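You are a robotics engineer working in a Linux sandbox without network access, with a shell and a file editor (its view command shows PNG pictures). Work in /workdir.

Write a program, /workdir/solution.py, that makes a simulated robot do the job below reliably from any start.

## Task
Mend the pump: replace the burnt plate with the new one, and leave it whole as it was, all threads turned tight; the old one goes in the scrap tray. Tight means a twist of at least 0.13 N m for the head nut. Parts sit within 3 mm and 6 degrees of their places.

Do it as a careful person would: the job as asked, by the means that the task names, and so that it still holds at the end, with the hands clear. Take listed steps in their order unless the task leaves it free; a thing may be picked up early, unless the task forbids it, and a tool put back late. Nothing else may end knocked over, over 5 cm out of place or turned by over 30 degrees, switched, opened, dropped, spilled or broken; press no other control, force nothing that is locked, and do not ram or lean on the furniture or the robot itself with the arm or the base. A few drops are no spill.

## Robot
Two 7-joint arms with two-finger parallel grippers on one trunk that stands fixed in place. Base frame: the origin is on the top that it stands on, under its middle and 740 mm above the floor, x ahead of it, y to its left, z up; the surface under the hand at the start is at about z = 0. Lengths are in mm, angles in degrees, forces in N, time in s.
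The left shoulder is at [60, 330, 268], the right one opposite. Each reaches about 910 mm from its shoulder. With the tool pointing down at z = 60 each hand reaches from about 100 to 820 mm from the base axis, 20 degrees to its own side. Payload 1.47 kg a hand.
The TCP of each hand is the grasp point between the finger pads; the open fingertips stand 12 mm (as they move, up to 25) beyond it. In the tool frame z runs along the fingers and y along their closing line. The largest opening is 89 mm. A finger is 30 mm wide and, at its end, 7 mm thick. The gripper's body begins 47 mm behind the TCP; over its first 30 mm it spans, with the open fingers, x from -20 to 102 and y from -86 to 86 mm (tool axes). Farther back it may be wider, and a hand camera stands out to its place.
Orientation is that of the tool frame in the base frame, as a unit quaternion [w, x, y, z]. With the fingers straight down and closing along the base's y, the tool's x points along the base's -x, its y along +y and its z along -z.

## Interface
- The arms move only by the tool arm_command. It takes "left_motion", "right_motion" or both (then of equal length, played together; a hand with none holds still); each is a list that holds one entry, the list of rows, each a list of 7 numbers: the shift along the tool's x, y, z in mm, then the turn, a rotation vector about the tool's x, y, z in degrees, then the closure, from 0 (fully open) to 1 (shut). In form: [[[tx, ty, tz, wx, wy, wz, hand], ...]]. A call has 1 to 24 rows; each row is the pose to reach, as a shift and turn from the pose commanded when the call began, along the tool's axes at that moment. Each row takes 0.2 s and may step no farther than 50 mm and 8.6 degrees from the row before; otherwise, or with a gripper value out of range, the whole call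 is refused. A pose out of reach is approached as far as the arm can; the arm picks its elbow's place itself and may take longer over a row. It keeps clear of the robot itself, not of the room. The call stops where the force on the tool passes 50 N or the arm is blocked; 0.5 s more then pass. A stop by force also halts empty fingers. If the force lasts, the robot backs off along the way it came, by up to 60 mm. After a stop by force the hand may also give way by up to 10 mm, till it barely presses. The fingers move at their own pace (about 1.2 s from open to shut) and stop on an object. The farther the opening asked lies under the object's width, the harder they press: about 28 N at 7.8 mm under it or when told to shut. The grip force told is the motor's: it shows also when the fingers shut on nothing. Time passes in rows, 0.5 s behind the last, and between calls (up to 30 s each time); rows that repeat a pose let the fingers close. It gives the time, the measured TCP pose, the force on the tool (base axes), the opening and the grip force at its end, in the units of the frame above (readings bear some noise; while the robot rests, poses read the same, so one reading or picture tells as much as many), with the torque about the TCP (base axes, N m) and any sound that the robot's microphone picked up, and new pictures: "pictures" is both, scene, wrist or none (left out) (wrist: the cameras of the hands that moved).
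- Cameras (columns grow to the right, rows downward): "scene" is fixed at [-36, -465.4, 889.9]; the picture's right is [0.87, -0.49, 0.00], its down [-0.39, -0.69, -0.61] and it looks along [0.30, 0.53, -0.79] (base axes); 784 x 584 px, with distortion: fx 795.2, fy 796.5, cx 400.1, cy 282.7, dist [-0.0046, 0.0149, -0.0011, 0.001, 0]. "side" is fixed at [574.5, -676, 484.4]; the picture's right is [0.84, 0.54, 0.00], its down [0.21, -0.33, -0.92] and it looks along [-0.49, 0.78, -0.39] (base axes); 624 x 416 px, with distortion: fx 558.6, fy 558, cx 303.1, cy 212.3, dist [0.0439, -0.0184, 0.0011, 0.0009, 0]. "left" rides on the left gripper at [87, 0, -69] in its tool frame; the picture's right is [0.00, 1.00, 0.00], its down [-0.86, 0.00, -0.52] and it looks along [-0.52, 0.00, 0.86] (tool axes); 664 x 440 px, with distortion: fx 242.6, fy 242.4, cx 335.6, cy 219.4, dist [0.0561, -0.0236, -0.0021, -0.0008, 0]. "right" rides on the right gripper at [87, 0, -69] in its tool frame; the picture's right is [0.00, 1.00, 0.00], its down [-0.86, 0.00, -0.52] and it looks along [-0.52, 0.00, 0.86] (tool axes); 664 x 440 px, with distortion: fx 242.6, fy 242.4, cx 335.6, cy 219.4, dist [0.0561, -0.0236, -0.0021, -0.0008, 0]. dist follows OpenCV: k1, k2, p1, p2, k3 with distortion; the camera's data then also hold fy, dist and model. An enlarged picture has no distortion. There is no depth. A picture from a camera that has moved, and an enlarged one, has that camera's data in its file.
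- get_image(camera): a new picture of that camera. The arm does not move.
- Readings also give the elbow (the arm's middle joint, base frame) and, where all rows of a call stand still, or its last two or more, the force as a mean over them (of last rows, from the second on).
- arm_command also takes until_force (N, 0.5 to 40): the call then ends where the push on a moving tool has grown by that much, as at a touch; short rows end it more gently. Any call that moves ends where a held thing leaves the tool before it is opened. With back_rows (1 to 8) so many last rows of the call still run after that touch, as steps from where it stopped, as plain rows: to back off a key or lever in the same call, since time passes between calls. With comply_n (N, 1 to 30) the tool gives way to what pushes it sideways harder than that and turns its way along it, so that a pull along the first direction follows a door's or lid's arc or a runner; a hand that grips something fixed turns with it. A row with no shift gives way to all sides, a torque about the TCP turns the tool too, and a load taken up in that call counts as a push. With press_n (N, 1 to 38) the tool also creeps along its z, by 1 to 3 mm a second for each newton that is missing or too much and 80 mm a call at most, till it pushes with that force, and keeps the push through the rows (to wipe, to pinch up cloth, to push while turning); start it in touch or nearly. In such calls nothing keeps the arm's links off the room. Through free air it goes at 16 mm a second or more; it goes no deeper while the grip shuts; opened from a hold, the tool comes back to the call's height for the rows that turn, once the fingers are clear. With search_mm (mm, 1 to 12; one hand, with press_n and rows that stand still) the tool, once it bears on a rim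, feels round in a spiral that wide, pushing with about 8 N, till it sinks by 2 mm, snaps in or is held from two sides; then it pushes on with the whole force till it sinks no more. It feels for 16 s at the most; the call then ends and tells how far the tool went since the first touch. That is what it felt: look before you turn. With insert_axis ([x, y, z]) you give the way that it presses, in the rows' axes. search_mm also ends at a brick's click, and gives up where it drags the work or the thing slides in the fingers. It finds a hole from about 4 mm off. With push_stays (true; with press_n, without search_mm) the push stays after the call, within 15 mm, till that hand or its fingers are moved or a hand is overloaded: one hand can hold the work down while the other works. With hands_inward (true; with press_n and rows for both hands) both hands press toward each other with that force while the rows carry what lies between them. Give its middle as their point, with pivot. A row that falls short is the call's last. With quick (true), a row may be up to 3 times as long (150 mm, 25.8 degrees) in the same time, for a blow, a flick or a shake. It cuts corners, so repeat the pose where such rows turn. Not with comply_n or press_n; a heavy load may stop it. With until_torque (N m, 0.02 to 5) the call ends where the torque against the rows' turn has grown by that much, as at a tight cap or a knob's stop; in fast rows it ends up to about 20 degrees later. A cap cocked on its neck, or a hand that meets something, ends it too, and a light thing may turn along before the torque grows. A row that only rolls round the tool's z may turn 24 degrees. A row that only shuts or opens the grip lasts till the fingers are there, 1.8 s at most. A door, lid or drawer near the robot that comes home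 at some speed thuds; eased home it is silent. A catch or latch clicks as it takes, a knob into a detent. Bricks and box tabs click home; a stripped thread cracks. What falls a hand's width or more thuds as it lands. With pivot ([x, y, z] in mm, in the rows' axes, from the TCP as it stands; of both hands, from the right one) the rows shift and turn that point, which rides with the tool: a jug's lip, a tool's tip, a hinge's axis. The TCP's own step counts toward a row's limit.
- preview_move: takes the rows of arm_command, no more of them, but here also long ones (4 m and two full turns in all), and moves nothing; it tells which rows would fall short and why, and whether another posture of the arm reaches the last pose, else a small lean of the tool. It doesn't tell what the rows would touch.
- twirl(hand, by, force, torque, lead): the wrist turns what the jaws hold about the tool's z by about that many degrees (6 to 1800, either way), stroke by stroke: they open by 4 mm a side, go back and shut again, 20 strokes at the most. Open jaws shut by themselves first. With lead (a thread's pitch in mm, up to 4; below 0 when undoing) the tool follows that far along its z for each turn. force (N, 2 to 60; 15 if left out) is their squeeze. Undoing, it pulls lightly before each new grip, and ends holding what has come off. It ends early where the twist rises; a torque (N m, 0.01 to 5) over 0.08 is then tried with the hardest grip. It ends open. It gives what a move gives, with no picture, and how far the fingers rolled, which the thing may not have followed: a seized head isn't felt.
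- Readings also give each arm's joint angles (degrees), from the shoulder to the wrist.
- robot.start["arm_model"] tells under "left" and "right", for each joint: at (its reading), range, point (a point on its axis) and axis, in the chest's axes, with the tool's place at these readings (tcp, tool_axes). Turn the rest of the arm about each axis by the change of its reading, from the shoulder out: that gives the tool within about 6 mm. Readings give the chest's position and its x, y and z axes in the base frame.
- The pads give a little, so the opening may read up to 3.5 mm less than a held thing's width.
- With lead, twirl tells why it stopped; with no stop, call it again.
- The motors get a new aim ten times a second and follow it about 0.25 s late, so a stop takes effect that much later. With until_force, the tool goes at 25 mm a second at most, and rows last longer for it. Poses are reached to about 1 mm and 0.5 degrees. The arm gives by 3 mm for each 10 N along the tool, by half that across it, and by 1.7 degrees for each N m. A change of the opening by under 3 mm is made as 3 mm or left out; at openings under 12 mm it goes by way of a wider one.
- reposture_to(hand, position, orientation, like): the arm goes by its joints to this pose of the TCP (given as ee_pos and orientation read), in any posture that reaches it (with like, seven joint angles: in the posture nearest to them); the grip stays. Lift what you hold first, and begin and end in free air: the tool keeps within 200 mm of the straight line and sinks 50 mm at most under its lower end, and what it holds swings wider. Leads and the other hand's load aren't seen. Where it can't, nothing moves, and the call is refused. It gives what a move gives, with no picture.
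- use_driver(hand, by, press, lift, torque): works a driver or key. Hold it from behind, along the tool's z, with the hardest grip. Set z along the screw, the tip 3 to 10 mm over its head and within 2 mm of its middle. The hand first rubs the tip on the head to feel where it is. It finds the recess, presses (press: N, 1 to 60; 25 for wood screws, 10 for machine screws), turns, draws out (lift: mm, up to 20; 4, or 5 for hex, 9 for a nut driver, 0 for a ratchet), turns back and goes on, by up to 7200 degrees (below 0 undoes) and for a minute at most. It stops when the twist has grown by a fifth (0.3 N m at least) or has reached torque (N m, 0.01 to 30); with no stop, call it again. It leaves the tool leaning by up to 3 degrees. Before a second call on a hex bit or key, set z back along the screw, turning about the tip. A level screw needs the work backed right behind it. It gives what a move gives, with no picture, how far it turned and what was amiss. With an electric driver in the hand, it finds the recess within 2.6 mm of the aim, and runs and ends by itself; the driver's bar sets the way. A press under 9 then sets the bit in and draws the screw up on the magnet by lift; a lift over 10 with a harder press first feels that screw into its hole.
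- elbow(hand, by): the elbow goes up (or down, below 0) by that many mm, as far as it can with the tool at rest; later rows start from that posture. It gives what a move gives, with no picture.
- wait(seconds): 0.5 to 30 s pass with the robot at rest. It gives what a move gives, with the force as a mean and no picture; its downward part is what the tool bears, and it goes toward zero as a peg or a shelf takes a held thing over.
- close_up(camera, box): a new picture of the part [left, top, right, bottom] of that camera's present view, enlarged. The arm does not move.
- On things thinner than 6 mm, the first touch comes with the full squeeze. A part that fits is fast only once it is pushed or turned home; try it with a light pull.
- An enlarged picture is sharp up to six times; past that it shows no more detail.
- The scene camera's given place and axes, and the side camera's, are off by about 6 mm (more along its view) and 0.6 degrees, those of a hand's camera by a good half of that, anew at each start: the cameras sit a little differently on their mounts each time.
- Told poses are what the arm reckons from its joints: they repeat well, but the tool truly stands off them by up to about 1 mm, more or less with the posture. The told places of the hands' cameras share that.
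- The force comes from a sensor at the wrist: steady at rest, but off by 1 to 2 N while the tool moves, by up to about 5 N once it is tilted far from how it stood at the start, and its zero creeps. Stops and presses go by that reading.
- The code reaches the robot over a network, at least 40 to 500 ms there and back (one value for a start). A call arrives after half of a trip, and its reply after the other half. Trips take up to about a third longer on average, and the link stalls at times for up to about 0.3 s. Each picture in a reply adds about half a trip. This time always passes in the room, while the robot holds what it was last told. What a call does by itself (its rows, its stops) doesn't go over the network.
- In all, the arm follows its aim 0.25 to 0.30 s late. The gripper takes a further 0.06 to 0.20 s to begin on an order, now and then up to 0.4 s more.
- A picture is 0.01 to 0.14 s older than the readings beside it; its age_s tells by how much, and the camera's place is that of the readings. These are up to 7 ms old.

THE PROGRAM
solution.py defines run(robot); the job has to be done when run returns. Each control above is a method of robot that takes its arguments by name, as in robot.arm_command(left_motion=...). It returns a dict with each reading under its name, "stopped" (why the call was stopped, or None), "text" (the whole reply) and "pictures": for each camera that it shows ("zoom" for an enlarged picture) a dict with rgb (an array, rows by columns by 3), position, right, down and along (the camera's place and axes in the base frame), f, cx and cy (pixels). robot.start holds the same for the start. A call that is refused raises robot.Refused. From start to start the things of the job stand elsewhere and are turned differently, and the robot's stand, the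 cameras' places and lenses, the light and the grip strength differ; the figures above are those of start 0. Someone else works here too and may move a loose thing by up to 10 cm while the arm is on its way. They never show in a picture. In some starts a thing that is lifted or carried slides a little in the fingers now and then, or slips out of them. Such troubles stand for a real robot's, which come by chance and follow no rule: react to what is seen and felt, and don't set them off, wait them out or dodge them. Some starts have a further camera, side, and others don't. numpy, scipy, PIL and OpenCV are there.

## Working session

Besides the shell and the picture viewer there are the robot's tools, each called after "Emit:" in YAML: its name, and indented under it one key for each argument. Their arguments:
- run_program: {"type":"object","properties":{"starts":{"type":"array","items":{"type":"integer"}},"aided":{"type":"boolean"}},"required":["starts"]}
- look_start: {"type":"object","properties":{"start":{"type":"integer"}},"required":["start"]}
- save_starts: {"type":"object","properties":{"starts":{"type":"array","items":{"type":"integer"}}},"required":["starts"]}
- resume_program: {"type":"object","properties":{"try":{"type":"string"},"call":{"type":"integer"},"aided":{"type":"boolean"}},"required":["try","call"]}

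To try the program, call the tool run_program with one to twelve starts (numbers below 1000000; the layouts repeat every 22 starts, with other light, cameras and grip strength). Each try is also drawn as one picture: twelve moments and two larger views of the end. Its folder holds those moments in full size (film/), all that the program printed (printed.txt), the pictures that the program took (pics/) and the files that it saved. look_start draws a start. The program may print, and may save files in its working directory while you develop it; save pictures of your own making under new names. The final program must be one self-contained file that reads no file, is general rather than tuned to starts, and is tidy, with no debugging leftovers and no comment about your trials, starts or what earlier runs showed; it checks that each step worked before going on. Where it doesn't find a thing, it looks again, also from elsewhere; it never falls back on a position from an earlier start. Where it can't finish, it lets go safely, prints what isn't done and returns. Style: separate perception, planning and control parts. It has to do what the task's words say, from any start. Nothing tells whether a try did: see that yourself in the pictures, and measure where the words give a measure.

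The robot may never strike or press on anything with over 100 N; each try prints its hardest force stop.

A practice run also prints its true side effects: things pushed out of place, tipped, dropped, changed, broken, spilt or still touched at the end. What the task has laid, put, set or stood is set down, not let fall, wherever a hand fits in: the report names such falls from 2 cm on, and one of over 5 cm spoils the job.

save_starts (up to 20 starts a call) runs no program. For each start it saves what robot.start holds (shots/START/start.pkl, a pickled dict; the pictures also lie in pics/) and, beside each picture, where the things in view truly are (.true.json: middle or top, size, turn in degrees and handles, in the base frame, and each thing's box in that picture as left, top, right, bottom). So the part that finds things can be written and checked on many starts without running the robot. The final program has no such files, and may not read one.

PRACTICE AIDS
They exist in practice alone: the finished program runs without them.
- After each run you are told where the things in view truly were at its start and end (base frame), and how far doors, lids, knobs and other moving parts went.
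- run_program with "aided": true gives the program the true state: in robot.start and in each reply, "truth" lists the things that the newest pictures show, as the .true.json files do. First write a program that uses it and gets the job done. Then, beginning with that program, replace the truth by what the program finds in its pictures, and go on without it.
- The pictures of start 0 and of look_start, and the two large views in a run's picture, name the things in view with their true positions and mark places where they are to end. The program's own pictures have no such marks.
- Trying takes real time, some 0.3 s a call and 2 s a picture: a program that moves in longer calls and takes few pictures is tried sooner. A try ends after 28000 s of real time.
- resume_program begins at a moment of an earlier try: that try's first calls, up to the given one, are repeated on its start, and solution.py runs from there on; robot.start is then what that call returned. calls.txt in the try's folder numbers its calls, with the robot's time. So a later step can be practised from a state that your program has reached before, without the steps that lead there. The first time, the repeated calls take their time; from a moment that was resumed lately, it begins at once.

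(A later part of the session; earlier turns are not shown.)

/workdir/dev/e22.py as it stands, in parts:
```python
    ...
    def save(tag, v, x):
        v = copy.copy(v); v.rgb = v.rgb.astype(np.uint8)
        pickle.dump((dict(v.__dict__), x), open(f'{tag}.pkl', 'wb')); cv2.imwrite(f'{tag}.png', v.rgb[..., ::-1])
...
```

Emit:
run_program:
  starts: [220,202,204,207,209,211,213,215,217,218]

```text
start 220: the program ran to its end; ended at 1479 s after 796 calls; force stops 0; side effects: none; picture: runs/054_start220/film.png
truly, at the start (base frame, mm): new plate middle [184.0, -221.0, 5.0], turned -135.0 degrees; finned cylinder head middle [200.0, -70.0, 106.0], turned -90.0 degrees; red air shroud middle [200.0, -70.0, 133.0], turned -90.0 degrees; head nut middle [167.0, -23.0, 133.0], turned -90.0 degrees; head nut middle [233.0, -23.0, 133.0], turned -90.0 degrees; head nut middle [167.0, -117.0, 133.0], turned -90.0 degrees; head nut middle [233.0, -117.0, 133.0], turned -90.0 degrees; burnt plate middle [200.0, -70.0, 85.0], turned -90.0 degrees; scrap top [213.0, 283.0, 4.0], turned -104.0 degrees; pump leaflet middle [468.0, 98.0, 133.0], turned -78.0 degrees
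truly, at the end (base frame, mm): new plate middle [200.0, -70.0, 85.0], turned -91.0 degrees; finned cylinder head middle [200.0, -70.0, 106.0], turned -90.0 degrees; red air shroud middle [200.0, -71.0, 133.0], turned -90.0 degrees; head nut middle [167.0, -23.0, 133.0], turned -146.0 degrees; head nut middle [233.0, -23.0, 133.0], turned 23.0 degrees; head nut middle [167.0, -117.0, 133.0], turned 26.0 degrees; head nut middle [233.0, -117.0, 133.0], turned 17.0 degrees; burnt plate middle [216.0, 267.0, 9.0], turned -103.0 degrees; scrap top [213.0, 283.0, 4.0], turned -104.0 degrees
While bringing the first nut aside: the first nut has slipped out.
Looking for the first nut.
Looking for the first nut.
Looking for the first nut.
Looking for the first nut.
The first nut is tight at 0.20 N m.
The second nut is tight at 0.23 N m.
The third nut is tight at 0.22 N m.
The fourth nut is tight at 0.25 N m.
The pump is mended, and the burnt plate is in the scrap tray.

start 202: the program ran to its end; ended at 1559 s after 796 calls; force stops 0; side effects: none; picture: runs/054_start202/film.png
truly, at the start (base frame, mm): new plate middle [173.0, -682.0, 5.0], turned -101.0 degrees; finned cylinder head middle [200.0, -470.0, 106.0], turned -90.0 degrees; red air shroud middle [200.0, -470.0, 133.0], turned -90.0 degrees; head nut middle [167.0, -423.0, 133.0], turned -90.0 degrees; head nut middle [233.0, -423.0, 133.0], turned -90.0 degrees; head nut middle [167.0, -517.0, 133.0], turned -90.0 degrees; head nut middle [233.0, -517.0, 133.0], turned -90.0 degrees; burnt plate middle [200.0, -470.0, 85.0], turned -90.0 degrees; scrap top [169.0, -179.0, 4.0], turned -93.0 degrees; red-handled valve middle [265.0, 39.0, 38.0], turned -90.0 degrees; push-in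 coupler middle [272.0, 93.0, 40.0], turned -90.0 degrees; push-in gauge middle [217.0, 39.0, 32.0], turned -90.0 degrees; push-in coupler middle [272.0, 147.0, 40.0], turned -90.0 degrees; white flow valve middle [211.0, 93.0, 35.0], turned -90.0 degrees; red-handled valve middle [265.0, 201.0, 38.0], turned -90.0 degrees; bronze silencer middle [162.0, 39.0, 36.0], turned -90.0 degrees
truly, at the end (base frame, mm): new plate middle [201.0, -471.0, 85.0], turned 90.0 degrees; finned cylinder head middle [201.0, -471.0, 106.0], turned -90.0 degrees; red air shroud middle [201.0, -471.0, 133.0], turned -90.0 degrees; head nut middle [167.0, -423.0, 133.0], turned -73.0 degrees; head nut middle [233.0, -423.0, 133.0], turned -7.0 degrees; head nut middle [167.0, -517.0, 133.0], turned 18.0 degrees; head nut middle [233.0, -517.0, 133.0], turned 40.0 degrees; burnt plate middle [170.0, -181.0, 9.0], turned 87.0 degrees; scrap top [169.0, -179.0, 4.0], turned -93.0 degrees
While bringing the shroud aside: it has slid in the fingers.
The first nut is tight at 0.21 N m.
The second nut is tight at 0.21 N m.
The third nut is tight at 0.20 N m.
The fourth nut is tight at 0.22 N m.
The pump is mended, and the burnt plate is in the scrap tray.

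start 204: the program ran to its end; ended at 1447 s after 710 calls; force stops 0; side effects: none; picture: runs/054_start204/film.png
truly, at the start (base frame, mm): new plate middle [101.0, -196.0, 5.0], turned 127.0 degrees; finned cylinder head middle [200.0, -70.0, 106.0], turned -90.0 degrees; red air shroud middle [200.0, -70.0, 133.0], turned -90.0 degrees; head nut middle [167.0, -23.0, 133.0], turned -90.0 degrees; head nut middle [233.0, -23.0, 133.0], turned -90.0 degrees; head nut middle [167.0, -117.0, 133.0], turned -90.0 degrees; head nut middle [233.0, -117.0, 133.0], turned -90.0 degrees; burnt plate middle [200.0, -70.0, 85.0], turned -90.0 degrees; scrap top [83.0, 155.0, 4.0], turned -101.0 degrees; pump leaflet middle [573.0, -24.0, 133.0], turned -91.0 degrees
truly, at the end (base frame, mm): new plate middle [200.0, -70.0, 85.0], turned -90.0 degrees; finned cylinder head middle [200.0, -70.0, 106.0], turned -90.0 degrees; red air shroud middle [201.0, -70.0, 133.0], turned -90.0 degrees; head nut middle [167.0, -23.0, 133.0], turned 93.0 degrees; head nut middle [233.0, -23.0, 133.0], turned 83.0 degrees; head nut middle [167.0, -117.0, 133.0], turned 26.0 degrees; head nut middle [233.0, -117.0, 133.0], turned 14.0 degrees; burnt plate middle [92.0, 145.0, 9.0], turned -102.0 degrees; scrap top [83.0, 155.0, 4.0], turned -101.0 degrees
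truly, parts that move: small parts box lid turns from 0 (shut) to 150 (open) degrees: -0 at the start, -0 to -0 on the way, -0 at the end
The first nut is tight at 0.21 N m.
The second nut is tight at 0.20 N m.
The third nut is tight at 0.23 N m.
The fourth nut is tight at 0.22 N m.
The pump is mended, and the burnt plate is in the scrap tray.

start 207: the program ran to its end; ended at 1667 s after 809 calls; force stops 0; side effects: none; picture: runs/054_start207/film.png
truly, at the start (base frame, mm): new plate middle [342.0, -138.0, 5.0], turned -53.0 degrees; finned cylinder head middle [250.0, -220.0, 106.0], turned -90.0 degrees; red air shroud middle [250.0, -220.0, 133.0], turned -90.0 degrees; head nut middle [217.0, -173.0, 133.0], turned -90.0 degrees; head nut middle [283.0, -173.0, 133.0], turned -90.0 degrees; head nut middle [217.0, -267.0, 133.0], turned -90.0 degrees; head nut middle [283.0, -267.0, 133.0], turned -90.0 degrees; burnt plate middle [250.0, -220.0, 85.0], turned -90.0 degrees; scrap top [165.0, 139.0, 4.0], turned -119.0 degrees; pump leaflet middle [572.0, -57.0, 133.0], turned -79.0 degrees
truly, at the end (base frame, mm): new plate middle [251.0, -220.0, 85.0], turned -90.0 degrees; finned cylinder head middle [251.0, -220.0, 106.0], turned -90.0 degrees; red air shroud middle [251.0, -219.0, 133.0], turned -90.0 degrees; head nut middle [217.0, -173.0, 133.0], turned 7.0 degrees; head nut middle [283.0, -173.0, 133.0], turned -2.0 degrees; head nut middle [217.0, -267.0, 133.0], turned -72.0 degrees; head nut middle [283.0, -267.0, 133.0], turned 40.0 degrees; burnt plate middle [164.0, 137.0, 9.0], turned -119.0 degrees; scrap top [165.0, 139.0, 4.0], turned -119.0 degrees
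While bringing the cylinder head aside: it has slid in the fingers.
While bringing the shroud to its seat: the jaws did not close on it.
Looking for the shroud.
The first nut is tight at 0.23 N m.
The second nut is tight at 0.24 N m.
The third nut is tight at 0.21 N m.
The fourth nut is tight at 0.20 N m.
The pump is mended, and the burnt plate is in the scrap tray.

start 209: the program ran to its end; ended at 1705 s after 803 calls; force stops 0; side effects: none; picture: runs/054_start209/film.png
truly, at the start (base frame, mm): new plate middle [257.0, -471.0, 5.0], turned 38.0 degrees; finned cylinder head middle [250.0, -270.0, 106.0], turned -90.0 degrees; red air shroud middle [250.0, -270.0, 133.0], turned -90.0 degrees; head nut middle [217.0, -223.0, 133.0], turned -90.0 degrees; head nut middle [283.0, -223.0, 133.0], turned -90.0 degrees; head nut middle [217.0, -317.0, 133.0], turned -90.0 degrees; head nut middle [283.0, -317.0, 133.0], turned -90.0 degrees; burnt plate middle [250.0, -270.0, 85.0], turned -90.0 degrees; scrap top [207.0, 92.0, 4.0], turned -125.0 degrees; pump leaflet middle [507.0, -66.0, 133.0], turned -107.0 degrees; scrap tray middle [207.0, 92.0, 11.0], turned -125.0 degrees; red-handled valve middle [316.0, 239.0, 38.0], turned -90.0 degrees
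truly, at the end (base frame, mm): new plate middle [251.0, -270.0, 85.0], turned 90.0 degrees; finned cylinder head middle [251.0, -270.0, 106.0], turned -90.0 degrees; red air shroud middle [250.0, -270.0, 133.0], turned -90.0 degrees; head nut middle [217.0, -223.0, 133.0], turned -61.0 degrees; head nut middle [283.0, -223.0, 133.0], turned 48.0 degrees; head nut middle [217.0, -317.0, 133.0], turned -90.0 degrees; head nut middle [283.0, -317.0, 133.0], turned 30.0 degrees; burnt plate middle [202.0, 88.0, 9.0], turned -126.0 degrees; scrap top [207.0, 92.0, 4.0], turned -125.0 degrees
The first nut is tight at 0.22 N m.
The second nut is tight at 0.22 N m.
The third nut is tight at 0.21 N m.
The fourth nut is tight at 0.20 N m.
The pump is mended, and the burnt plate is in the scrap tray.

start 211: the program ran to its end; ended at 1648 s after 748 calls; force stops 0; side effects: none; picture: runs/054_start211/film.png
truly, at the start (base frame, mm): new plate middle [368.0, -191.0, 5.0], turned -58.0 degrees; finned cylinder head middle [250.0, -220.0, 106.0], turned -90.0 degrees; red air shroud middle [250.0, -220.0, 133.0], turned -90.0 degrees; head nut middle [217.0, -173.0, 133.0], turned -90.0 degrees; head nut middle [283.0, -173.0, 133.0], turned -90.0 degrees; head nut middle [217.0, -267.0, 133.0], turned -90.0 degrees; head nut middle [283.0, -267.0, 133.0], turned -90.0 degrees; burnt plate middle [250.0, -220.0, 85.0], turned -90.0 degrees; scrap top [167.0, 55.0, 4.0], turned -106.0 degrees; pump leaflet middle [573.0, -77.0, 133.0], turned -88.0 degrees; scrap tray middle [167.0, 55.0, 11.0], turned -106.0 degrees
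truly, at the end (base frame, mm): new plate middle [250.0, -221.0, 85.0], turned 90.0 degrees; finned cylinder head middle [249.0, -221.0, 106.0], turned -90.0 degrees; red air shroud middle [249.0, -220.0, 133.0], turned -90.0 degrees; head nut middle [217.0, -173.0, 133.0], turned 16.0 degrees; head nut middle [283.0, -173.0, 133.0], turned -3.0 degrees; head nut middle [217.0, -267.0, 133.0], turned -12.0 degrees; head nut middle [283.0, -267.0, 133.0], turned 43.0 degrees; burnt plate middle [166.0, 52.0, 9.0], turned -108.0 degrees; scrap top [167.0, 55.0, 4.0], turned -106.0 degrees
The first nut is tight at 0.21 N m.
The second nut is tight at 0.22 N m.
The third nut is tight at 0.21 N m.
The fourth nut is tight at 0.22 N m.
The pump is mended, and the burnt plate is in the scrap tray.

start 213: the program ran to its end; ended at 1294 s after 701 calls; force stops 0; side effects: none; picture: runs/054_start213/film.png
truly, at the start (base frame, mm): new plate middle [338.0, -218.0, 5.0], turned -2.0 degrees; finned cylinder head middle [200.0, -70.0, 106.0], turned -90.0 degrees; red air shroud middle [200.0, -70.0, 133.0], turned -90.0 degrees; head nut middle [167.0, -23.0, 133.0], turned -90.0 degrees; head nut middle [233.0, -23.0, 133.0], turned -90.0 degrees; head nut middle [167.0, -117.0, 133.0], turned -90.0 degrees; head nut middle [233.0, -117.0, 133.0], turned -90.0 degrees; burnt plate middle [200.0, -70.0, 85.0], turned -90.0 degrees; scrap top [217.0, 152.0, 4.0], turned -92.0 degrees; pump leaflet middle [559.0, 41.0, 133.0], turned -94.0 degrees
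truly, at the end (base frame, mm): new plate middle [200.0, -71.0, 85.0], turned 90.0 degrees; finned cylinder head middle [199.0, -70.0, 106.0], turned -90.0 degrees; red air shroud middle [199.0, -71.0, 133.0], turned -90.0 degrees; head nut middle [167.0, -23.0, 133.0], turned 37.0 degrees; head nut middle [233.0, -23.0, 133.0], turned 25.0 degrees; head nut middle [167.0, -117.0, 133.0], turned 27.0 degrees; head nut middle [233.0, -117.0, 133.0], turned -16.0 degrees; burnt plate middle [220.0, 151.0, 9.0], turned -90.0 degrees; scrap top [217.0, 152.0, 4.0], turned -92.0 degrees
The first nut is tight at 0.21 N m.
The second nut is tight at 0.24 N m.
The third nut is tight at 0.19 N m.
The fourth nut is tight at 0.22 N m.
The pump is mended, and the burnt plate is in the scrap tray.

start 215: the program ran to its end; ended at 1277 s after 693 calls; force stops 0; side effects: none; picture: runs/054_start215/film.png
truly, at the start (base frame, mm): new plate middle [270.0, -287.0, 5.0], turned -31.0 degrees; finned cylinder head middle [200.0, -70.0, 106.0], turned -90.0 degrees; red air shroud middle [200.0, -70.0, 133.0], turned -90.0 degrees; head nut middle [167.0, -23.0, 133.0], turned -90.0 degrees; head nut middle [233.0, -23.0, 133.0], turned -90.0 degrees; head nut middle [167.0, -117.0, 133.0], turned -90.0 degrees; head nut middle [233.0, -117.0, 133.0], turned -90.0 degrees; burnt plate middle [200.0, -70.0, 85.0], turned -90.0 degrees; scrap top [230.0, 232.0, 4.0], turned -71.0 degrees; pump leaflet middle [504.0, -22.0, 133.0], turned -94.0 degrees; scrap tray middle [230.0, 232.0, 11.0], turned -71.0 degrees
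truly, at the end (base frame, mm): new plate middle [200.0, -69.0, 85.0], turned 90.0 degrees; finned cylinder head middle [200.0, -70.0, 106.0], turned -90.0 degrees; red air shroud middle [200.0, -70.0, 133.0], turned -90.0 degrees; head nut middle [167.0, -23.0, 133.0], turned 77.0 degrees; head nut middle [233.0, -23.0, 133.0], turned 83.0 degrees; head nut middle [167.0, -117.0, 133.0], turned 27.0 degrees; head nut middle [233.0, -117.0, 133.0], turned 56.0 degrees; burnt plate middle [231.0, 235.0, 9.0], turned -84.0 degrees; scrap top [230.0, 232.0, 4.0], turned -71.0 degrees
truly, parts that move: small parts box lid turns from 0 (shut) to 150 (open) degrees: -0 at the start, -0 to -0 on the way, -0 at the end
While bringing the burnt plate to the scrap tray: the arm cannot reach there.
The first nut is tight at 0.21 N m.
The second nut is tight at 0.21 N m.
The third nut is tight at 0.30 N m.
The fourth nut is tight at 0.22 N m.
The pump is mended, and the burnt plate is in the scrap tray.

start 217: the program ran to its end; ended at 4989 s after 2246 calls; force stops 0; side effects: none; picture: runs/054_start217/film.png
truly, at the start (base frame, mm): new plate middle [272.0, -396.0, 5.0], turned 25.0 degrees; finned cylinder head middle [250.0, -220.0, 106.0], turned -90.0 degrees; red air shroud middle [250.0, -220.0, 133.0], turned -90.0 degrees; head nut middle [217.0, -173.0, 133.0], turned -90.0 degrees; head nut middle [283.0, -173.0, 133.0], turned -90.0 degrees; head nut middle [217.0, -267.0, 133.0], turned -90.0 degrees; head nut middle [283.0, -267.0, 133.0], turned -90.0 degrees; burnt plate middle [250.0, -220.0, 85.0], turned -90.0 degrees; scrap top [173.0, 144.0, 4.0], turned -127.0 degrees; pump leaflet middle [524.0, -110.0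, 133.0], turned -90.0 degrees
truly, at the end (base frame, mm): new plate middle [248.0, -292.0, 79.0], turned 90.0 degrees; finned cylinder head middle [339.0, 110.0, 16.0], turned -120.0 degrees; red air shroud middle [159.0, -70.0, 11.0], turned -150.0 degrees; head nut middle [339.0, -70.0, 8.0], turned -91.0 degrees; head nut middle [324.0, -11.0, 8.0], turned -61.0 degrees; head nut middle [400.0, -383.0, 8.0], turned 169.0 degrees; head nut middle [370.0, -324.0, 8.0], turned -120.0 degrees; burnt plate middle [172.0, 142.0, 9.0], turned -127.0 degrees; scrap top [173.0, 144.0, 4.0], turned -127.0 degrees
While bringing the burnt plate to the scrap tray: it has slid in the fingers.
While bringing the new plate to its seat: the new plate has slipped out.
Looking for the new plate.
While bringing the new plate to its seat: the new plate is not to be found.
Looking for the new plate.
While bringing the new plate to its seat: the new plate is not to be found.
Looking for the new plate.
While bringing the new plate to its seat: the new plate is not to be found.
Looking for the new plate.
While bringing the new plate to its seat: the new plate is not to be found.
Looking for the new plate.
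While bringing the new plate to its seat: the new plate is not to be found.
Looking for the new plate.
While bringing the new plate to its seat: the new plate is not to be found.
Looking for the new plate.
While bringing the new plate to its seat: the new plate is not to be found.
Looking for the new plate.
While bringing the new plate to its seat: the new plate is not to be found.
Looking for the new plate.
While bringing the new plate to its seat: the new plate is not to be found.
Looking for the new plate.
While bringing the new plate to its seat: the new plate is not to be found.
Looking for the new plate.
While bringing the new plate to its seat: the new plate is not to be found.
Looking for the new plate.
While bringing the new plate to its seat: the new plate is not to be found.
Looking for the new plate.
While bringing the new plate to its seat: the new plate is not to be found.
Looking for the new plate.
While bringing the new plate to its seat: the new plate is not to be found.
Looking for the new plate.
While bringing the new plate to its seat: the new plate is not to be found.
Looking for the new plate.
While bringing the new plate to its seat: the new plate is not to be found.
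Looking for the new plate.
While bringing the new plate to its seat: the new plate is not to be found.
Looking for the new plate.
While bringing the new plate to its seat: the new plate is not to be found.
Looking for the new plate.
While bringing the new plate to its seat: the new plate is not to be found.
Not done. Gave up while bringing the new plate to its seat: it did not work after several tries.

start 218: the program ran to its end; ended at 1597 s after 752 calls; force stops 0; side effects: none; picture: runs/054_start218/film.png
truly, at the start (base frame, mm): new plate middle [270.0, -376.0, 5.0], turned 50.0 degrees; finned cylinder head middle [250.0, -220.0, 106.0], turned -90.0 degrees; red air shroud middle [250.0, -220.0, 133.0], turned -90.0 degrees; head nut middle [217.0, -173.0, 133.0], turned -90.0 degrees; head nut middle [283.0, -173.0, 133.0], turned -90.0 degrees; head nut middle [217.0, -267.0, 133.0], turned -90.0 degrees; head nut middle [283.0, -267.0, 133.0], turned -90.0 degrees; burnt plate middle [250.0, -220.0, 85.0], turned -90.0 degrees; scrap top [299.0, 127.0, 4.0], turned -89.0 degrees; pump leaflet middle [545.0, -81.0, 133.0], turned -105.0 degrees; scrap tray middle [299.0, 127.0, 11.0], turned -89.0 degrees
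truly, at the end (base frame, mm): new plate middle [250.0, -221.0, 85.0], turned 90.0 degrees; finned cylinder head middle [250.0, -221.0, 106.0], turned -90.0 degrees; red air shroud middle [250.0, -220.0, 133.0], turned -90.0 degrees; head nut middle [217.0, -173.0, 133.0], turned 8.0 degrees; head nut middle [283.0, -173.0, 133.0], turned -2.0 degrees; head nut middle [217.0, -267.0, 133.0], turned -74.0 degrees; head nut middle [283.0, -267.0, 133.0], turned 43.0 degrees; burnt plate middle [299.0, 126.0, 9.0], turned -89.0 degrees; scrap top [299.0, 127.0, 4.0], turned -89.0 degrees
The first nut is tight at 0.22 N m.
The second nut is tight at 0.21 N m.
The third nut is tight at 0.21 N m.
The fourth nut is tight at 0.20 N m.
The pump is mended, and the burnt plate is in the scrap tray.
```

View /workdir/runs/054_start217/film.png

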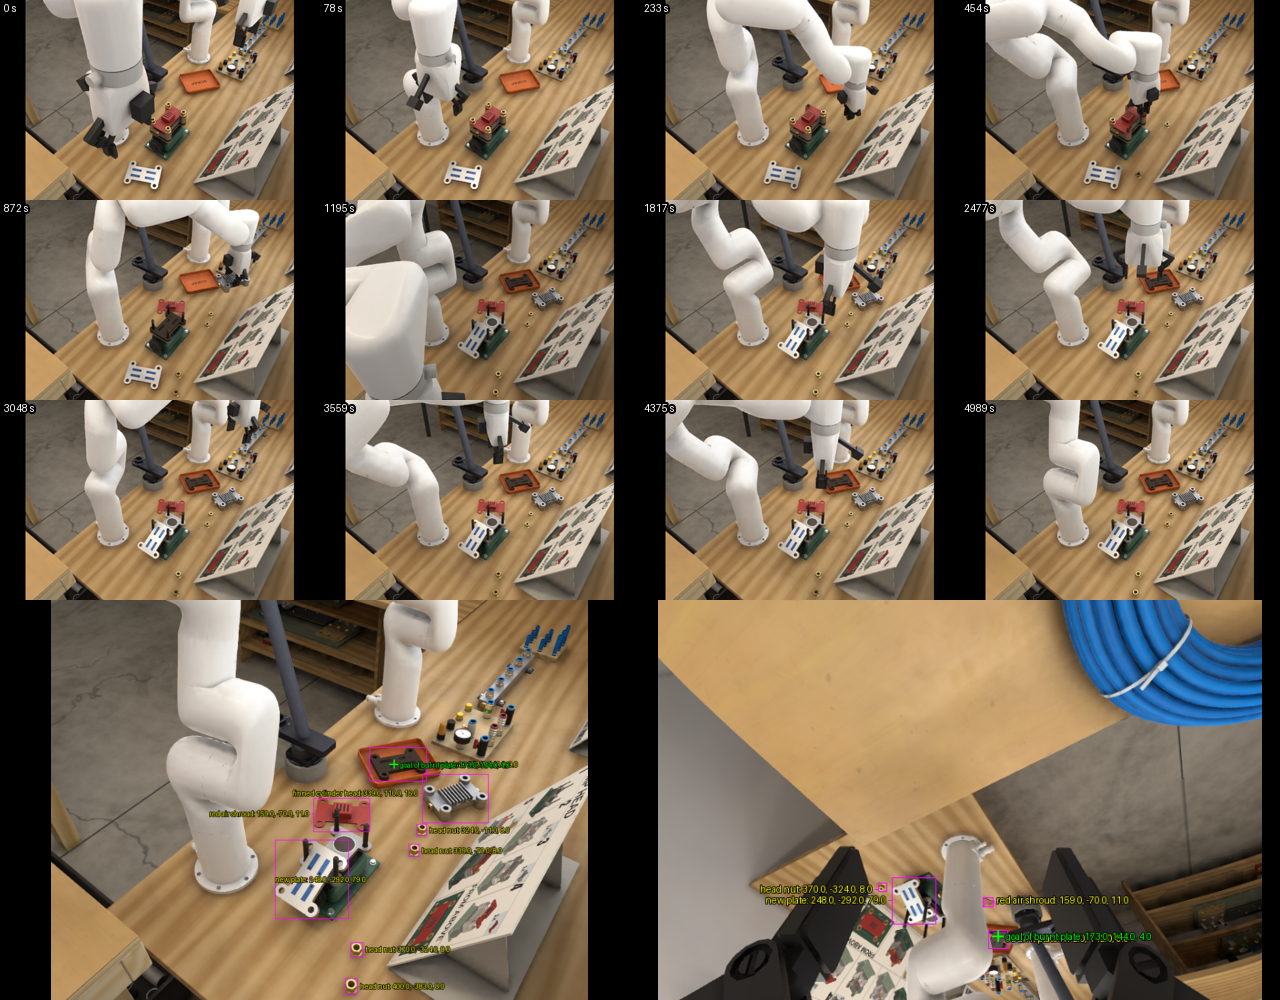

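```bash
cd /workdir && python3 - <<'E'
from PIL import Image, ImageDraw
import glob
starts=[220,202,204,207,209,211,213,215,218]
W=Image.new('RGB',(3*460,3*345))
for i,s in enumerate(starts):
    f=sorted(glob.glob(f'runs/054_start{s}/film/*.png'))[-1]
    im=Image.open(f).convert('RGB')
    im=im.crop((int(im.width*.08),0,int(im.width*.92),im.height)).resize((460,343),Image.LANCZOS)
    ImageDraw.Draw(im).text((4,4),str(s),fill=(0,255,0))
    W.paste(im,((i%3)*460,(i//3)*345))
W.save('dev/ends054.png')
E
ls runs/054_start217/pics | grep png | wc -l; ls runs/054_start217/pics | grep png | sed -n '40,100p' | tr '\n' ' '; sed -n '/def find_again/,/def /p' src/5_job.py
```

```text
546
1088_zoom.png 1089_zoom.png 1093_zoom.png 1096_zoom.png 1099_zoom.png 1104_zoom.png 1105_zoom.png 1106_zoom.png 1111_zoom.png 1116_zoom.png 1122_zoom.png 1127_zoom.png 1132_zoom.png 1139_zoom.png 1146_zoom.png 1153_zoom.png 1160_zoom.png 1165_zoom.png 1170_zoom.png 1173_zoom.png 1174_zoom.png 1175_zoom.png 1179_zoom.png 1180_zoom.png 1181_zoom.png 1184_zoom.png 1185_zoom.png 1186_zoom.png 1189_zoom.png 1192_zoom.png 1195_zoom.png 1200_zoom.png 1201_zoom.png 1202_zoom.png 1207_zoom.png 1212_zoom.png 1217_zoom.png 1222_zoom.png 1227_zoom.png 1234_zoom.png 123_zoom.png 1242_zoom.png 1249_zoom.png 1256_zoom.png 1261_zoom.png 1266_zoom.png 1269_zoom.png 1270_zoom.png 1271_zoom.png 1276_zoom.png 1277_zoom.png 1278_zoom.png 1281_zoom.png 1282_zoom.png 1283_zoom.png 1286_zoom.png 1289_zoom.png 128_zoom.png 1292_zoom.png 1297_zoom.png 1298_zoom.png     def find_again(self, hand, thing):
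        """Looks for a thing that is not where it was: on the studs, if it was near them, and then all round."""
        print(f'Looking for the {thing.name}.')
        thing.fitted, thing.lost = False, True
        if hand.load is None:
            hand.opening = FULL_OPENING
        if thing.seat is not None and thing.shape not in TUMBLED_NUTS and distance(thing.pose, thing.seat) < 60.0:
            self.seek_on_studs(hand, thing)
        for place, lookout in lookouts(hand.side, thing.pose, hand.load is not None, thing.searches):
            if thing.lost:
                self.go(hand, lookout)
                view = hand.close_up(place + lattice((-170, 170), (-170, 170), (0, 0), 170.0))
                if thing.shape in NUT_SHAPES:
                    self.seek_nut(hand, thing, view)
                else:
                    self.seek_large(hand, thing, view, place)
        thing.searches += 1
        if thing.lost:
            raise Setback(f'the {thing.name} is not to be found')

    def seek_on_studs(self, hand, part):
```

View /workdir/dev/ends054.png

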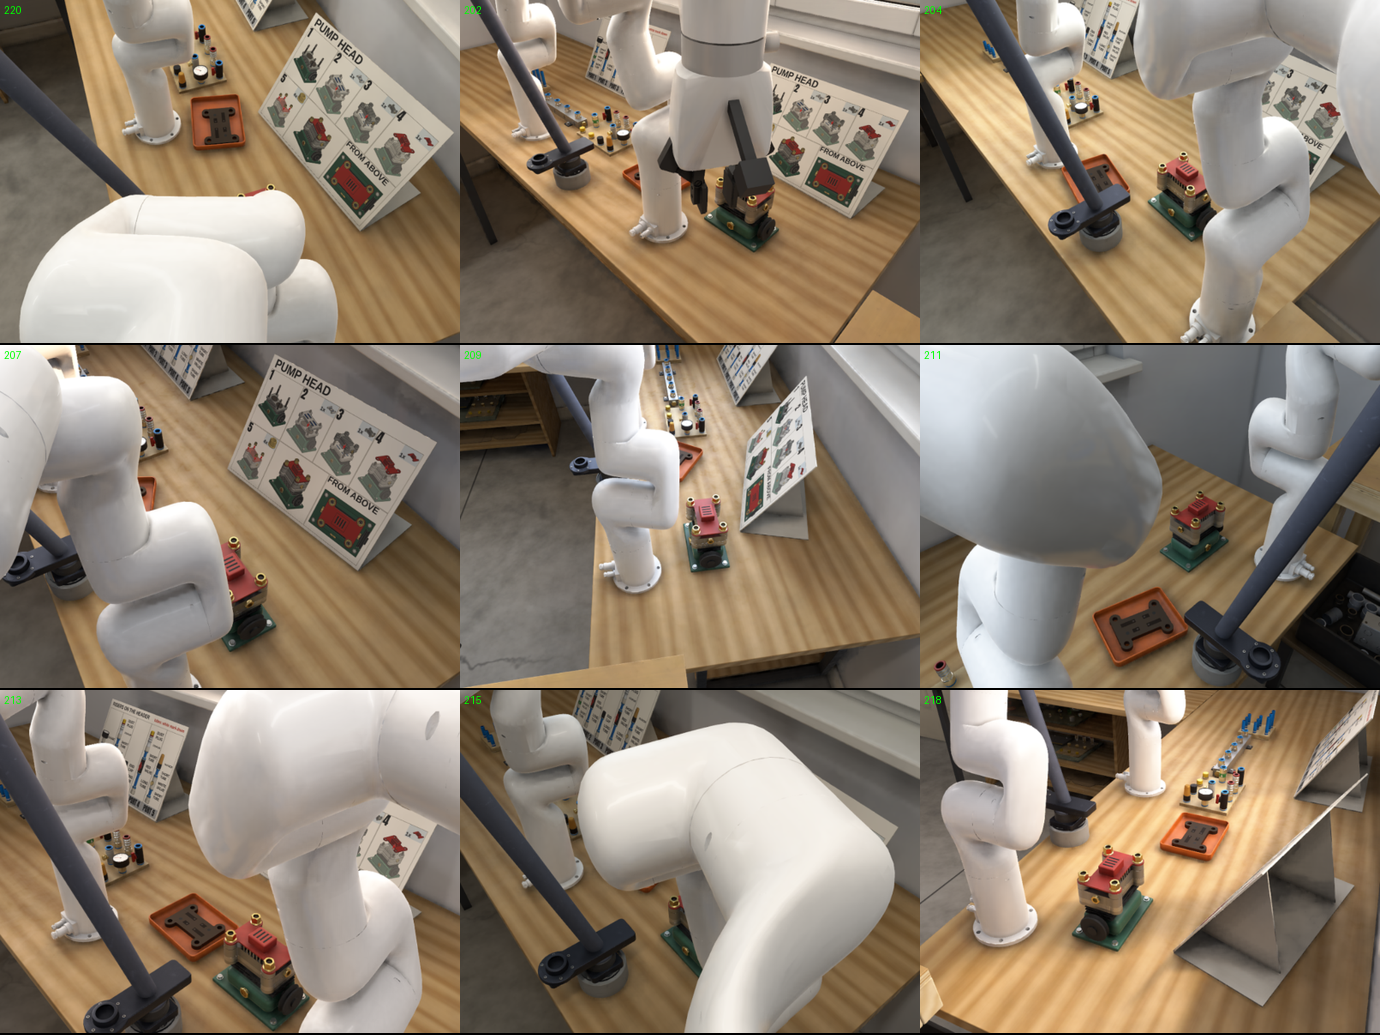

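```bash
cd /workdir && sed -n '/def seek_on_studs/,/def lift/p' src/5_job.py
```

```text
    def seek_on_studs(self, hand, part):
        """Looks whether a lost part is on its seat, or anywhere from there up to the tops of the studs."""
        shape, room = part.shape, STUD_TOP - part.seat[2, 3]
        seat = part.seat @ frame(yaw=180 * round((yaw_of(part.pose) - yaw_of(part.seat)) / 180))
        self.go(hand, twisted(hand.side, (*seat[:2, 3], 220.0), 0.0))
        view = hand.close_up(surroundings(shape, raised(seat, room / 2), 30.0))
        pose = find_resting(view, shape, raised(seat, room / 2), room / 2 + 2.0, LIKENESS * (shape is not NUT))
        if pose is None:
            return
        on_axis = min((settle(view, shape, pose, height) for height in np.arange(seat[2, 3], STUD_TOP, 0.5)),
                      key=lambda guess: distance(guess, seat))
        if shape is NUT and distance(on_axis, seat) < 2.5:
            part.pose, part.fitted, part.lost = on_axis, True, False
        elif shape is not NUT and pose[2, 3] > seat[2, 3] - 3.0:
            part.fitted, part.lost = pose[2, 3] < seat[2, 3] + 3.0, False
            part.pose = seat if part.fitted else upright(pose)

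    def seek_nut(self, hand, nut, view):
        """Looks closely at the specks of brass in a view, takes the one most like a nut and sees how that lies."""
        known = [transform(other.pose, NUT_MIDDLE) for other in self.nuts if other is not nut]
        known += list(transform(self.head.pose, HEAD_PORTS))
        leads = [self.planner.resting_places(nut, view, pixel) for pixel in brass_specks(view, known)]
        matches = []
        for places in [places for places in leads if places][:4]:
            close_view = hand.close_up(surroundings(NUT, places[0], 22.0))
            for score, shape, pose in (match_nut(close_view, place) for place in places):
                pixel = close_view.project(transform(pose, NUT_MIDDLE))
                if score > NUT_LIKENESS and close_view.is_apart(pixel, known):
                    matches.append((score, shape, pose))
        if matches:
            _, nut.shape, nut.pose = max(matches, key=lambda match: match[0] + 0.04 * (match[2][2, 3] > 1.0))
            nut.lost = False

    def lies_otherwise(self, hand, nut):
        """Tells whether a loose nut is at its place in another attitude than was thought, and notes that one."""
        score, shape, pose = match_nut(hand.close_up(surroundings(NUT, nut.pose, 22.0)), nut.pose)
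        if score < NUT_LIKENESS or shape is nut.shape:
            return False
        nut.shape, nut.pose = shape, pose
        return True

    def seek_large(self, hand, thing, view, place):
        shape = thing.shape
        rough, score = search([view], shape, frame(place, yaw_of(thing.pose)), (170, 170), turns(shape, 90, 5), 2.0)
        if score > LIKENESS:
            pose = None
            if hand.calibrated:
                pose = find_perched(hand.close_up(surroundings(shape, rough, 30.0)), shape, rough)
            if pose is None:
                pose = self.sight(hand, shape, raised(rough, self.planner.level_under(thing, rough)))
            if pose is not None:
                thing.pose, thing.lost = pose, False

    def confirm(self, hand, thing):
        """Looks at a thing and brings its pose up to date; tells whether it was where it was thought."""
        pose = self.sight(hand, thing.shape, thing.pose)
        if pose is None:
            if thing.fitted or thing.shape not in NUT_SHAPES or not self.lies_otherwise(hand, thing):
                self.find_again(hand, thing)
            return False
        in_place, thing.pose, thing.lost = distance(pose, thing.pose) < 6.0, pose, False
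        return in_place

    def check_grip(self, hand):
        """Sees how the load sits in the jaws now; tells whether that could be made out."""
        hand.check_load()
        shape = hand.load.shape
        if shape in TUMBLED_NUTS:
            return True
        view = hand.close_up(surroundings(shape, hand.load_pose, 10.0))
        view.covered = None
        pose = find_held(view, shape, hand.load_pose)
        if pose is not None:
            hand.grip = np.linalg.solve(pose, hand.pose)
        return pose is not None

    def inspect(self):
        hand = self.call_up()
        if find_resting(self.look_down_on_pump(hand, 0.0, 235.0), PUMP, self.pump.pose, 0.0) is None:
            raise Setback('the pump does not look whole')
        return True

    # --- Carrying parts -------------------------------------------------------------------------------

    def bring(self, part, aim):
        self.stage = f'bringing the {part.name} {aim}'
        self.insist(self.carry, part, aim)

    def site(self, part, aim):
        if part.shape in TUMBLED_NUTS:
            return self.planner.tipping_site(part)
        if aim == ASIDE:
            return None
        return self.planner.seat_site(part) if aim == TO_SEAT else self.planner.tray_site(part, self.tray)

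    def carry(self, part, aim):
        """Takes a part one stretch of its way; tells whether that was the last one."""
        hand = next((hand for hand in self.hands.values() if hand.load), None)
        if part.lost:
            self.find_again(self.call_up(), part)
        if hand is None and aim == ASIDE and part.pose[2, 3] < 1.0 and part.shape not in TUMBLED_NUTS:
            return True
        if hand is None:
            hand = self.unscrew(part) if part.fitted and part.shape is NUT else self.take(part, self.site(part, aim))
        return hand is not None and self.put(hand, part, aim)

    def lies_well(self, part, goal):
        """Tells whether a part is best gripped where it lies. If it is not, drags it to a better place."""
        cost = self.planner.grasp(part, goal)[0]
        if cost > DRAG_COST:
            drag_cost, drag = self.planner.drag(part, goal)
            if drag_cost < cost:
                self.drag(part, *drag)
                return False
        return True

    def take(self, part, goal):
        """Takes a part up and returns the hand; returns None if it had to be sought or dragged first."""
        if not part.fitted and not self.lies_well(part, goal):
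            return None
        choice = self.planner.grasp(part, goal)[1]
        if choice is None:
            part.lost = part.cramped = not part.fitted
            raise Setback('no hand can get at it where it seems to be')
        hand, grip = self.call_up(choice[0]), choice[1]
        if not self.line_up(hand, part, part.shape, grip):
            return None
        above, tool = hand.pose, part.pose @ grip
        if not hand.ease_to(tool):
            hand.follow([above])
            self.fail_at(hand, tool, 'the hand met something on its way down')
        hand.set_opening(part.shape.width - SQUEEZE)
        if not hand.holds(part.shape):
            hand.set_opening(part.shape.opening)
            hand.follow([above])
            self.fail_at(hand, tool, 'the jaws did not close on it')
        if part.shape is NUT:
            turn = frame(yaw=yaw_of(grip))
            part.pose, grip = part.pose @ turn, np.linalg.solve(turn, grip)
        self.lift(hand, part, grip)
        return hand

    def line_up(self, hand, part, shape, grip):
        """Brings the hand straight over a grip, unless a look from there shows that the part has been moved."""
        hand.opening = shape.opening
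        self.go_over(hand, part, shape, part.pose, grip)
        if not self.confirm(hand, part):
            return False
        hand.line_up(part.pose @ grip)
        return True

    def lift(self, hand, part, grip):
```

```bash
cd /workdir && grep -n "^def \|^class " src/2_perception.py && sed -n '/^def search/,/^def find_held/p' src/2_perception.py; awk '$2>1000 && $2<1300 && $4 ~ /close/ {printf "%s@%s ", $1,$2}' runs/054_start217/calls.txt
```

```text
13:def colour_mask(rgb, colour):
32:class View:
122:def contrast_scale(rgb):
127:def edge_directions(rgb):
134:def search(views, shape, around, reach, yaws, cell):
181:def find_on_top(views, shape):
191:def measure_edges(view, shape, pose, window):
222:def refine(view, shape, start, slack, prior=None):
246:def turns(shape, span, step):
251:def find_resting(view, shape, expected, depth_doubt, least_score=0.0):
264:def settle(view, shape, pose, height):
272:def find_perched(view, shape, rough):
293:def find_held(view, shape, expected):
308:def tints(view):
314:def brass_specks(view, known):
325:def sketch_nut(view, pose):
338:def match_nut(view, expected):
361:def calibrate(views, sightings):
381:def calibrate_depth(view, sighting, height):
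392:def map_cells(points):
398:def map_disc(centre, radius):
402:def round_kernel(radius):
406:def bare_top_masks(views):
417:def thing_heights(things, margin, points=MAP_POINTS):
429:def clutter_heights(views_by_camera, things):
def search(views, shape, around, reach, yaws, cell):
    """Slides a shape's edges and colours over the views, in the plane of the pose `around`.

    It tries shifts up to reach (x, y) and the given turns, and returns the best pose with its score from 0 to 1.
    """
    border = math.ceil((np.linalg.norm(shape.edges[:, :2], axis=1).max() + 2) / cell)
    steps = np.ceil(np.divide(reach, cell)).astype(int)
    xs, ys = (np.arange(-n - border, n + border + 1) * cell for n in steps)
    plane = np.dstack([*np.meshgrid(xs, ys), np.zeros((len(ys), len(xs)))])
    images = [view.smoothed(around[:3, 3], 0.4 * cell) for view in views]

    def top_view(z, feature):
        points = transform(around, plane + [0, 0, z])
        seen = [view.shows(points)[..., None] for view in views]
        maps = [feature(view.sample(image, points)) for view, image in zip(views, images)]
        return np.float32(sum(m * s for m, s in zip(maps, seen)) / np.maximum(sum(seen), 1))

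    def correlate(image, points, weights):
        kernel = np.zeros((2 * border + 1, 2 * border + 1, weights.shape[1]), np.float32)
        column, row = (np.rint(points[:, :2] / cell).astype(int) + border).T
        np.add.at(kernel, (row, column), weights)
        return cv2.matchTemplate(image, kernel, cv2.TM_CCORR)

    edges = shape.edges[shape.edges[:, 5] != NEAR_SIDE]
    layers = {z: top_view(z, edge_directions) for z in np.unique(edges[:, 2])}
    colours = {name: top_view(points[0, 2], lambda rgb, name=name: colour_mask(rgb, name)[..., None])
               for name, points in shape.patches.items()}
    shifts = plane[border:-border, border:-border]
    best_pose, best_score = around, 0.0
    for yaw in yaws:
        turn = frame(yaw=yaw)
        score = np.zeros(shifts.shape[:2], np.float32)
        for z, image in layers.items():
            rows = edges[edges[:, 2] == z]
            angle = 2 * (np.arctan2(rows[:, 4], rows[:, 3]) + math.radians(yaw))
            score += correlate(image, transform(turn, rows[:, :3]), np.c_[np.cos(angle), np.sin(angle)])
        score /= len(edges)
        for name, image in colours.items():
            points = shape.patches[name]
            share = correlate(image, transform(turn, points), np.ones((len(points), 1))) / len(points)
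            score *= np.clip(share / 0.7, 0.02, 1.0)
        peak = np.unravel_index(score.argmax(), score.shape)
        if score[peak] > best_score:
            best_pose, best_score = around @ frame(shifts[peak], yaw), float(score[peak])
    return best_pose, best_score


def find_on_top(views, shape):
    """Looks for a thing all over the top, in the views together or else in any one. Returns the pose, or None."""
    for groups in ([views], [[view] for view in views]):
        pose, score = max((search(group, shape, frame((250.0, 0.0, 0.0)), (280, 800), range(0, 180, 6), 3.0)
                           for group in groups), key=lambda result: result[1])
        if score > LIKENESS:
            return pose
    return None


def measure_edges(view, shape, pose, window):
    """Looks for a shape's edges up to `window` mm to either side of where a pose puts them.

    Returns the edge points in view, the pixels found for them, the vectors that turn a pixel error into
    mm across the edge, and whether each edge is a clear one.
    """
    points = transform(pose, shape.edges[:, :3])
    normals = shape.edges[:, 3:5] @ pose[:3, :2].T
    sight = view.camera()[:3, 3] - points
    facing = np.sum(normals * sight, 1) / np.linalg.norm(sight, axis=1)
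    side = shape.edges[:, 5]
    keep = view.shows(points) & ((side == ANY_SIDE) | (side * facing > np.where(side == FAR_SIDE, 0.0, 0.1)))
    if not keep.any():
        return np.zeros((0, 3)), np.zeros((0, 2)), np.zeros((0, 2)), np.zeros(0, bool)
    points, normals = points[keep], normals[keep]
    tangents = np.cross(pose[:3, 2], normals)
    offsets = np.linspace(-1.0, 1.0, 41) * window
    probes = points[:, None] + offsets[:, None] * normals[:, None]
    image = contrast_scale(view.smoothed(points.mean(0), 0.15))
    profiles = sum(view.sample(image, probes + along * tangents[:, None]) for along in (-0.4, 0.0, 0.4)) / 3
    slope = np.linalg.norm(np.gradient(profiles, offsets, axis=1), axis=2)
    peak = (slope * np.exp(-0.7 * (offsets / window) ** 2)).argmax(1)
    rows = np.arange(len(points))
    blur = max(0.3, view.pixel_size(points.mean(0)))
    clear = (slope[rows, peak] * blur > 0.025) & (np.abs(offsets[peak]) < 0.9 * window)
    pixels = view.project(points)
    across = (view.project(points + 0.1 * tangents) - pixels)[:, ::-1] * [1, -1]
    across /= np.sum(across * (view.project(points + normals) - pixels), 1)[:, None]
    return shape.edges[keep, :3], view.project(probes[rows, peak]), across, clear


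def refine(view, shape, start, slack, prior=None):
    """Fits a shape's pose to its edges in a view; returns the pose and the share of edges that agree.

    slack says how far each of the pose's six freedoms is expected to differ from prior.
    """
    prior = start if prior is None else prior
    state, stiffness = step_between(prior, start), np.array(slack, float) ** -2

    def errors(step):
        return np.sum((view.project(transform(prior @ step_pose(step), points)) - pixels) * across, 1)

    for window in (2.0, 1.5, 1.0, 0.7, 1.5):
        points, pixels, across, clear = measure_edges(view, shape, prior @ step_pose(state), window)
        if clear.sum() < 20:
            return start, 0.0
        for _ in range(3):
            error = errors(state)
            jacobian = np.column_stack([(errors(state + 0.01 * unit) - error) / 0.01 for unit in np.eye(6)])
            weight = clear / (1 + (error / (0.15 * window)) ** 2) * 1500 / len(error)
            normal = jacobian.T @ (weight[:, None] * jacobian) + np.diag(stiffness)
            state -= np.linalg.solve(normal, jacobian.T @ (weight * error) + stiffness * state)
    return prior @ step_pose(state), float(np.mean(clear & (np.abs(errors(state)) < 0.4)))


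def turns(shape, span, step):
    """The turns to try, within span to either side; a round top needs none."""
    return [0.0] if shape is NUT else np.arange(-span, span + 0.1, step)


def find_resting(view, shape, expected, depth_doubt, least_score=0.0):
    """Finds a thing that stands upright near the expected pose, in a close view.

    depth_doubt says how much higher or lower it may seem to be. Returns the pose, or None.
    """
    lifts = np.arange(-(depth_doubt // 3), depth_doubt // 3 + 1) * 3.0
    cell = 0.5 if shape is NUT else 1.0
    start, score = max((search([view], shape, raised(expected, lift), (20, 20), turns(shape, 8, 2), cell)
                        for lift in lifts), key=lambda result: result[1])
    pose, agreement = refine(view, shape, start, (5, 5, 1.5, 0.5, 0.5, 0.01 if shape is NUT else 3))
    return pose if agreement > AGREEMENT and score >= least_score else None


def settle(view, shape, pose, height):
    """Slides a pose along the line of sight till it stands upright at a known height."""
    top = transform(pose, [0.0, 0.0, shape.edges[:, 2].mean()])
    sight = top - view.camera()[:3, 3]
    position = top + sight * (height + shape.edges[:, 2].mean() - top[2]) / sight[2]
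    return frame((*position[:2], height), yaw_of(pose))


def find_perched(view, shape, rough):
    """Finds a flat part that lies on something or leans against it. Returns the pose, or None."""
    def at_level(pose, level):
        sight = transform(pose, (0.0, 0.0, shape.edges[:, 2].mean())) - view.camera()[:3, 3]
        return frame(sight * (level - shape.lowest(pose)) / sight[2]) @ pose

    def fitted(pose):
        for _ in range(2):
            pose, agreement = refine(view, shape, pose, (5, 5, 3, 5, 5, 3))
            pose = pose if shape.lowest(pose) > 6.0 else at_level(pose, 0.0)
        return pose, agreement

    guesses = [at_level(upright(rough), level) for level in range(0, 41, 8)]
    guesses += [at_level(upright(rough) @ frame(yaw=way, pitch=angle) @ frame(yaw=-way), 0.0)
                for angle, way in product((10, 22), range(0, 360, 45))]
    found = sorted((search([view], shape, guess, (18, 18), turns(shape, 9, 3), 1.0) for guess in guesses),
                   key=lambda result: -result[1])
    pose, agreement = max((fitted(start) for start, _ in found[:4]), key=lambda result: result[1])
    return pose if agreement > AGREEMENT + 0.1 and (leans(pose) or pose[2, 3] > 6.0) else None


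def find_held(view, shape, expected):
433@1001.5 436@1007.5 437@1008.4 438@1010.5 443@1021.9 444@1022.7 445@1024.9 449@1034.7 452@1040.7 455@1047.0 460@1057.5 461@1058.3 462@1060.5 467@1070.7 472@1082.7 477@1095.0 482@1105.1 487@1117.0 494@1133.1 501@1149.3 508@1166.6 515@1183.0 520@1196.8 525@1207.7 528@1215.1 529@1216.0 530@1218.0 533@1224.2 534@1225.0 535@1227.1 538@1233.3 539@1234.2 540@1236.3 543@1242.5 546@1248.4 549@1254.5 554@1265.2 555@1266.0 556@1268.1 561@1278.3 566@1290.0 
```

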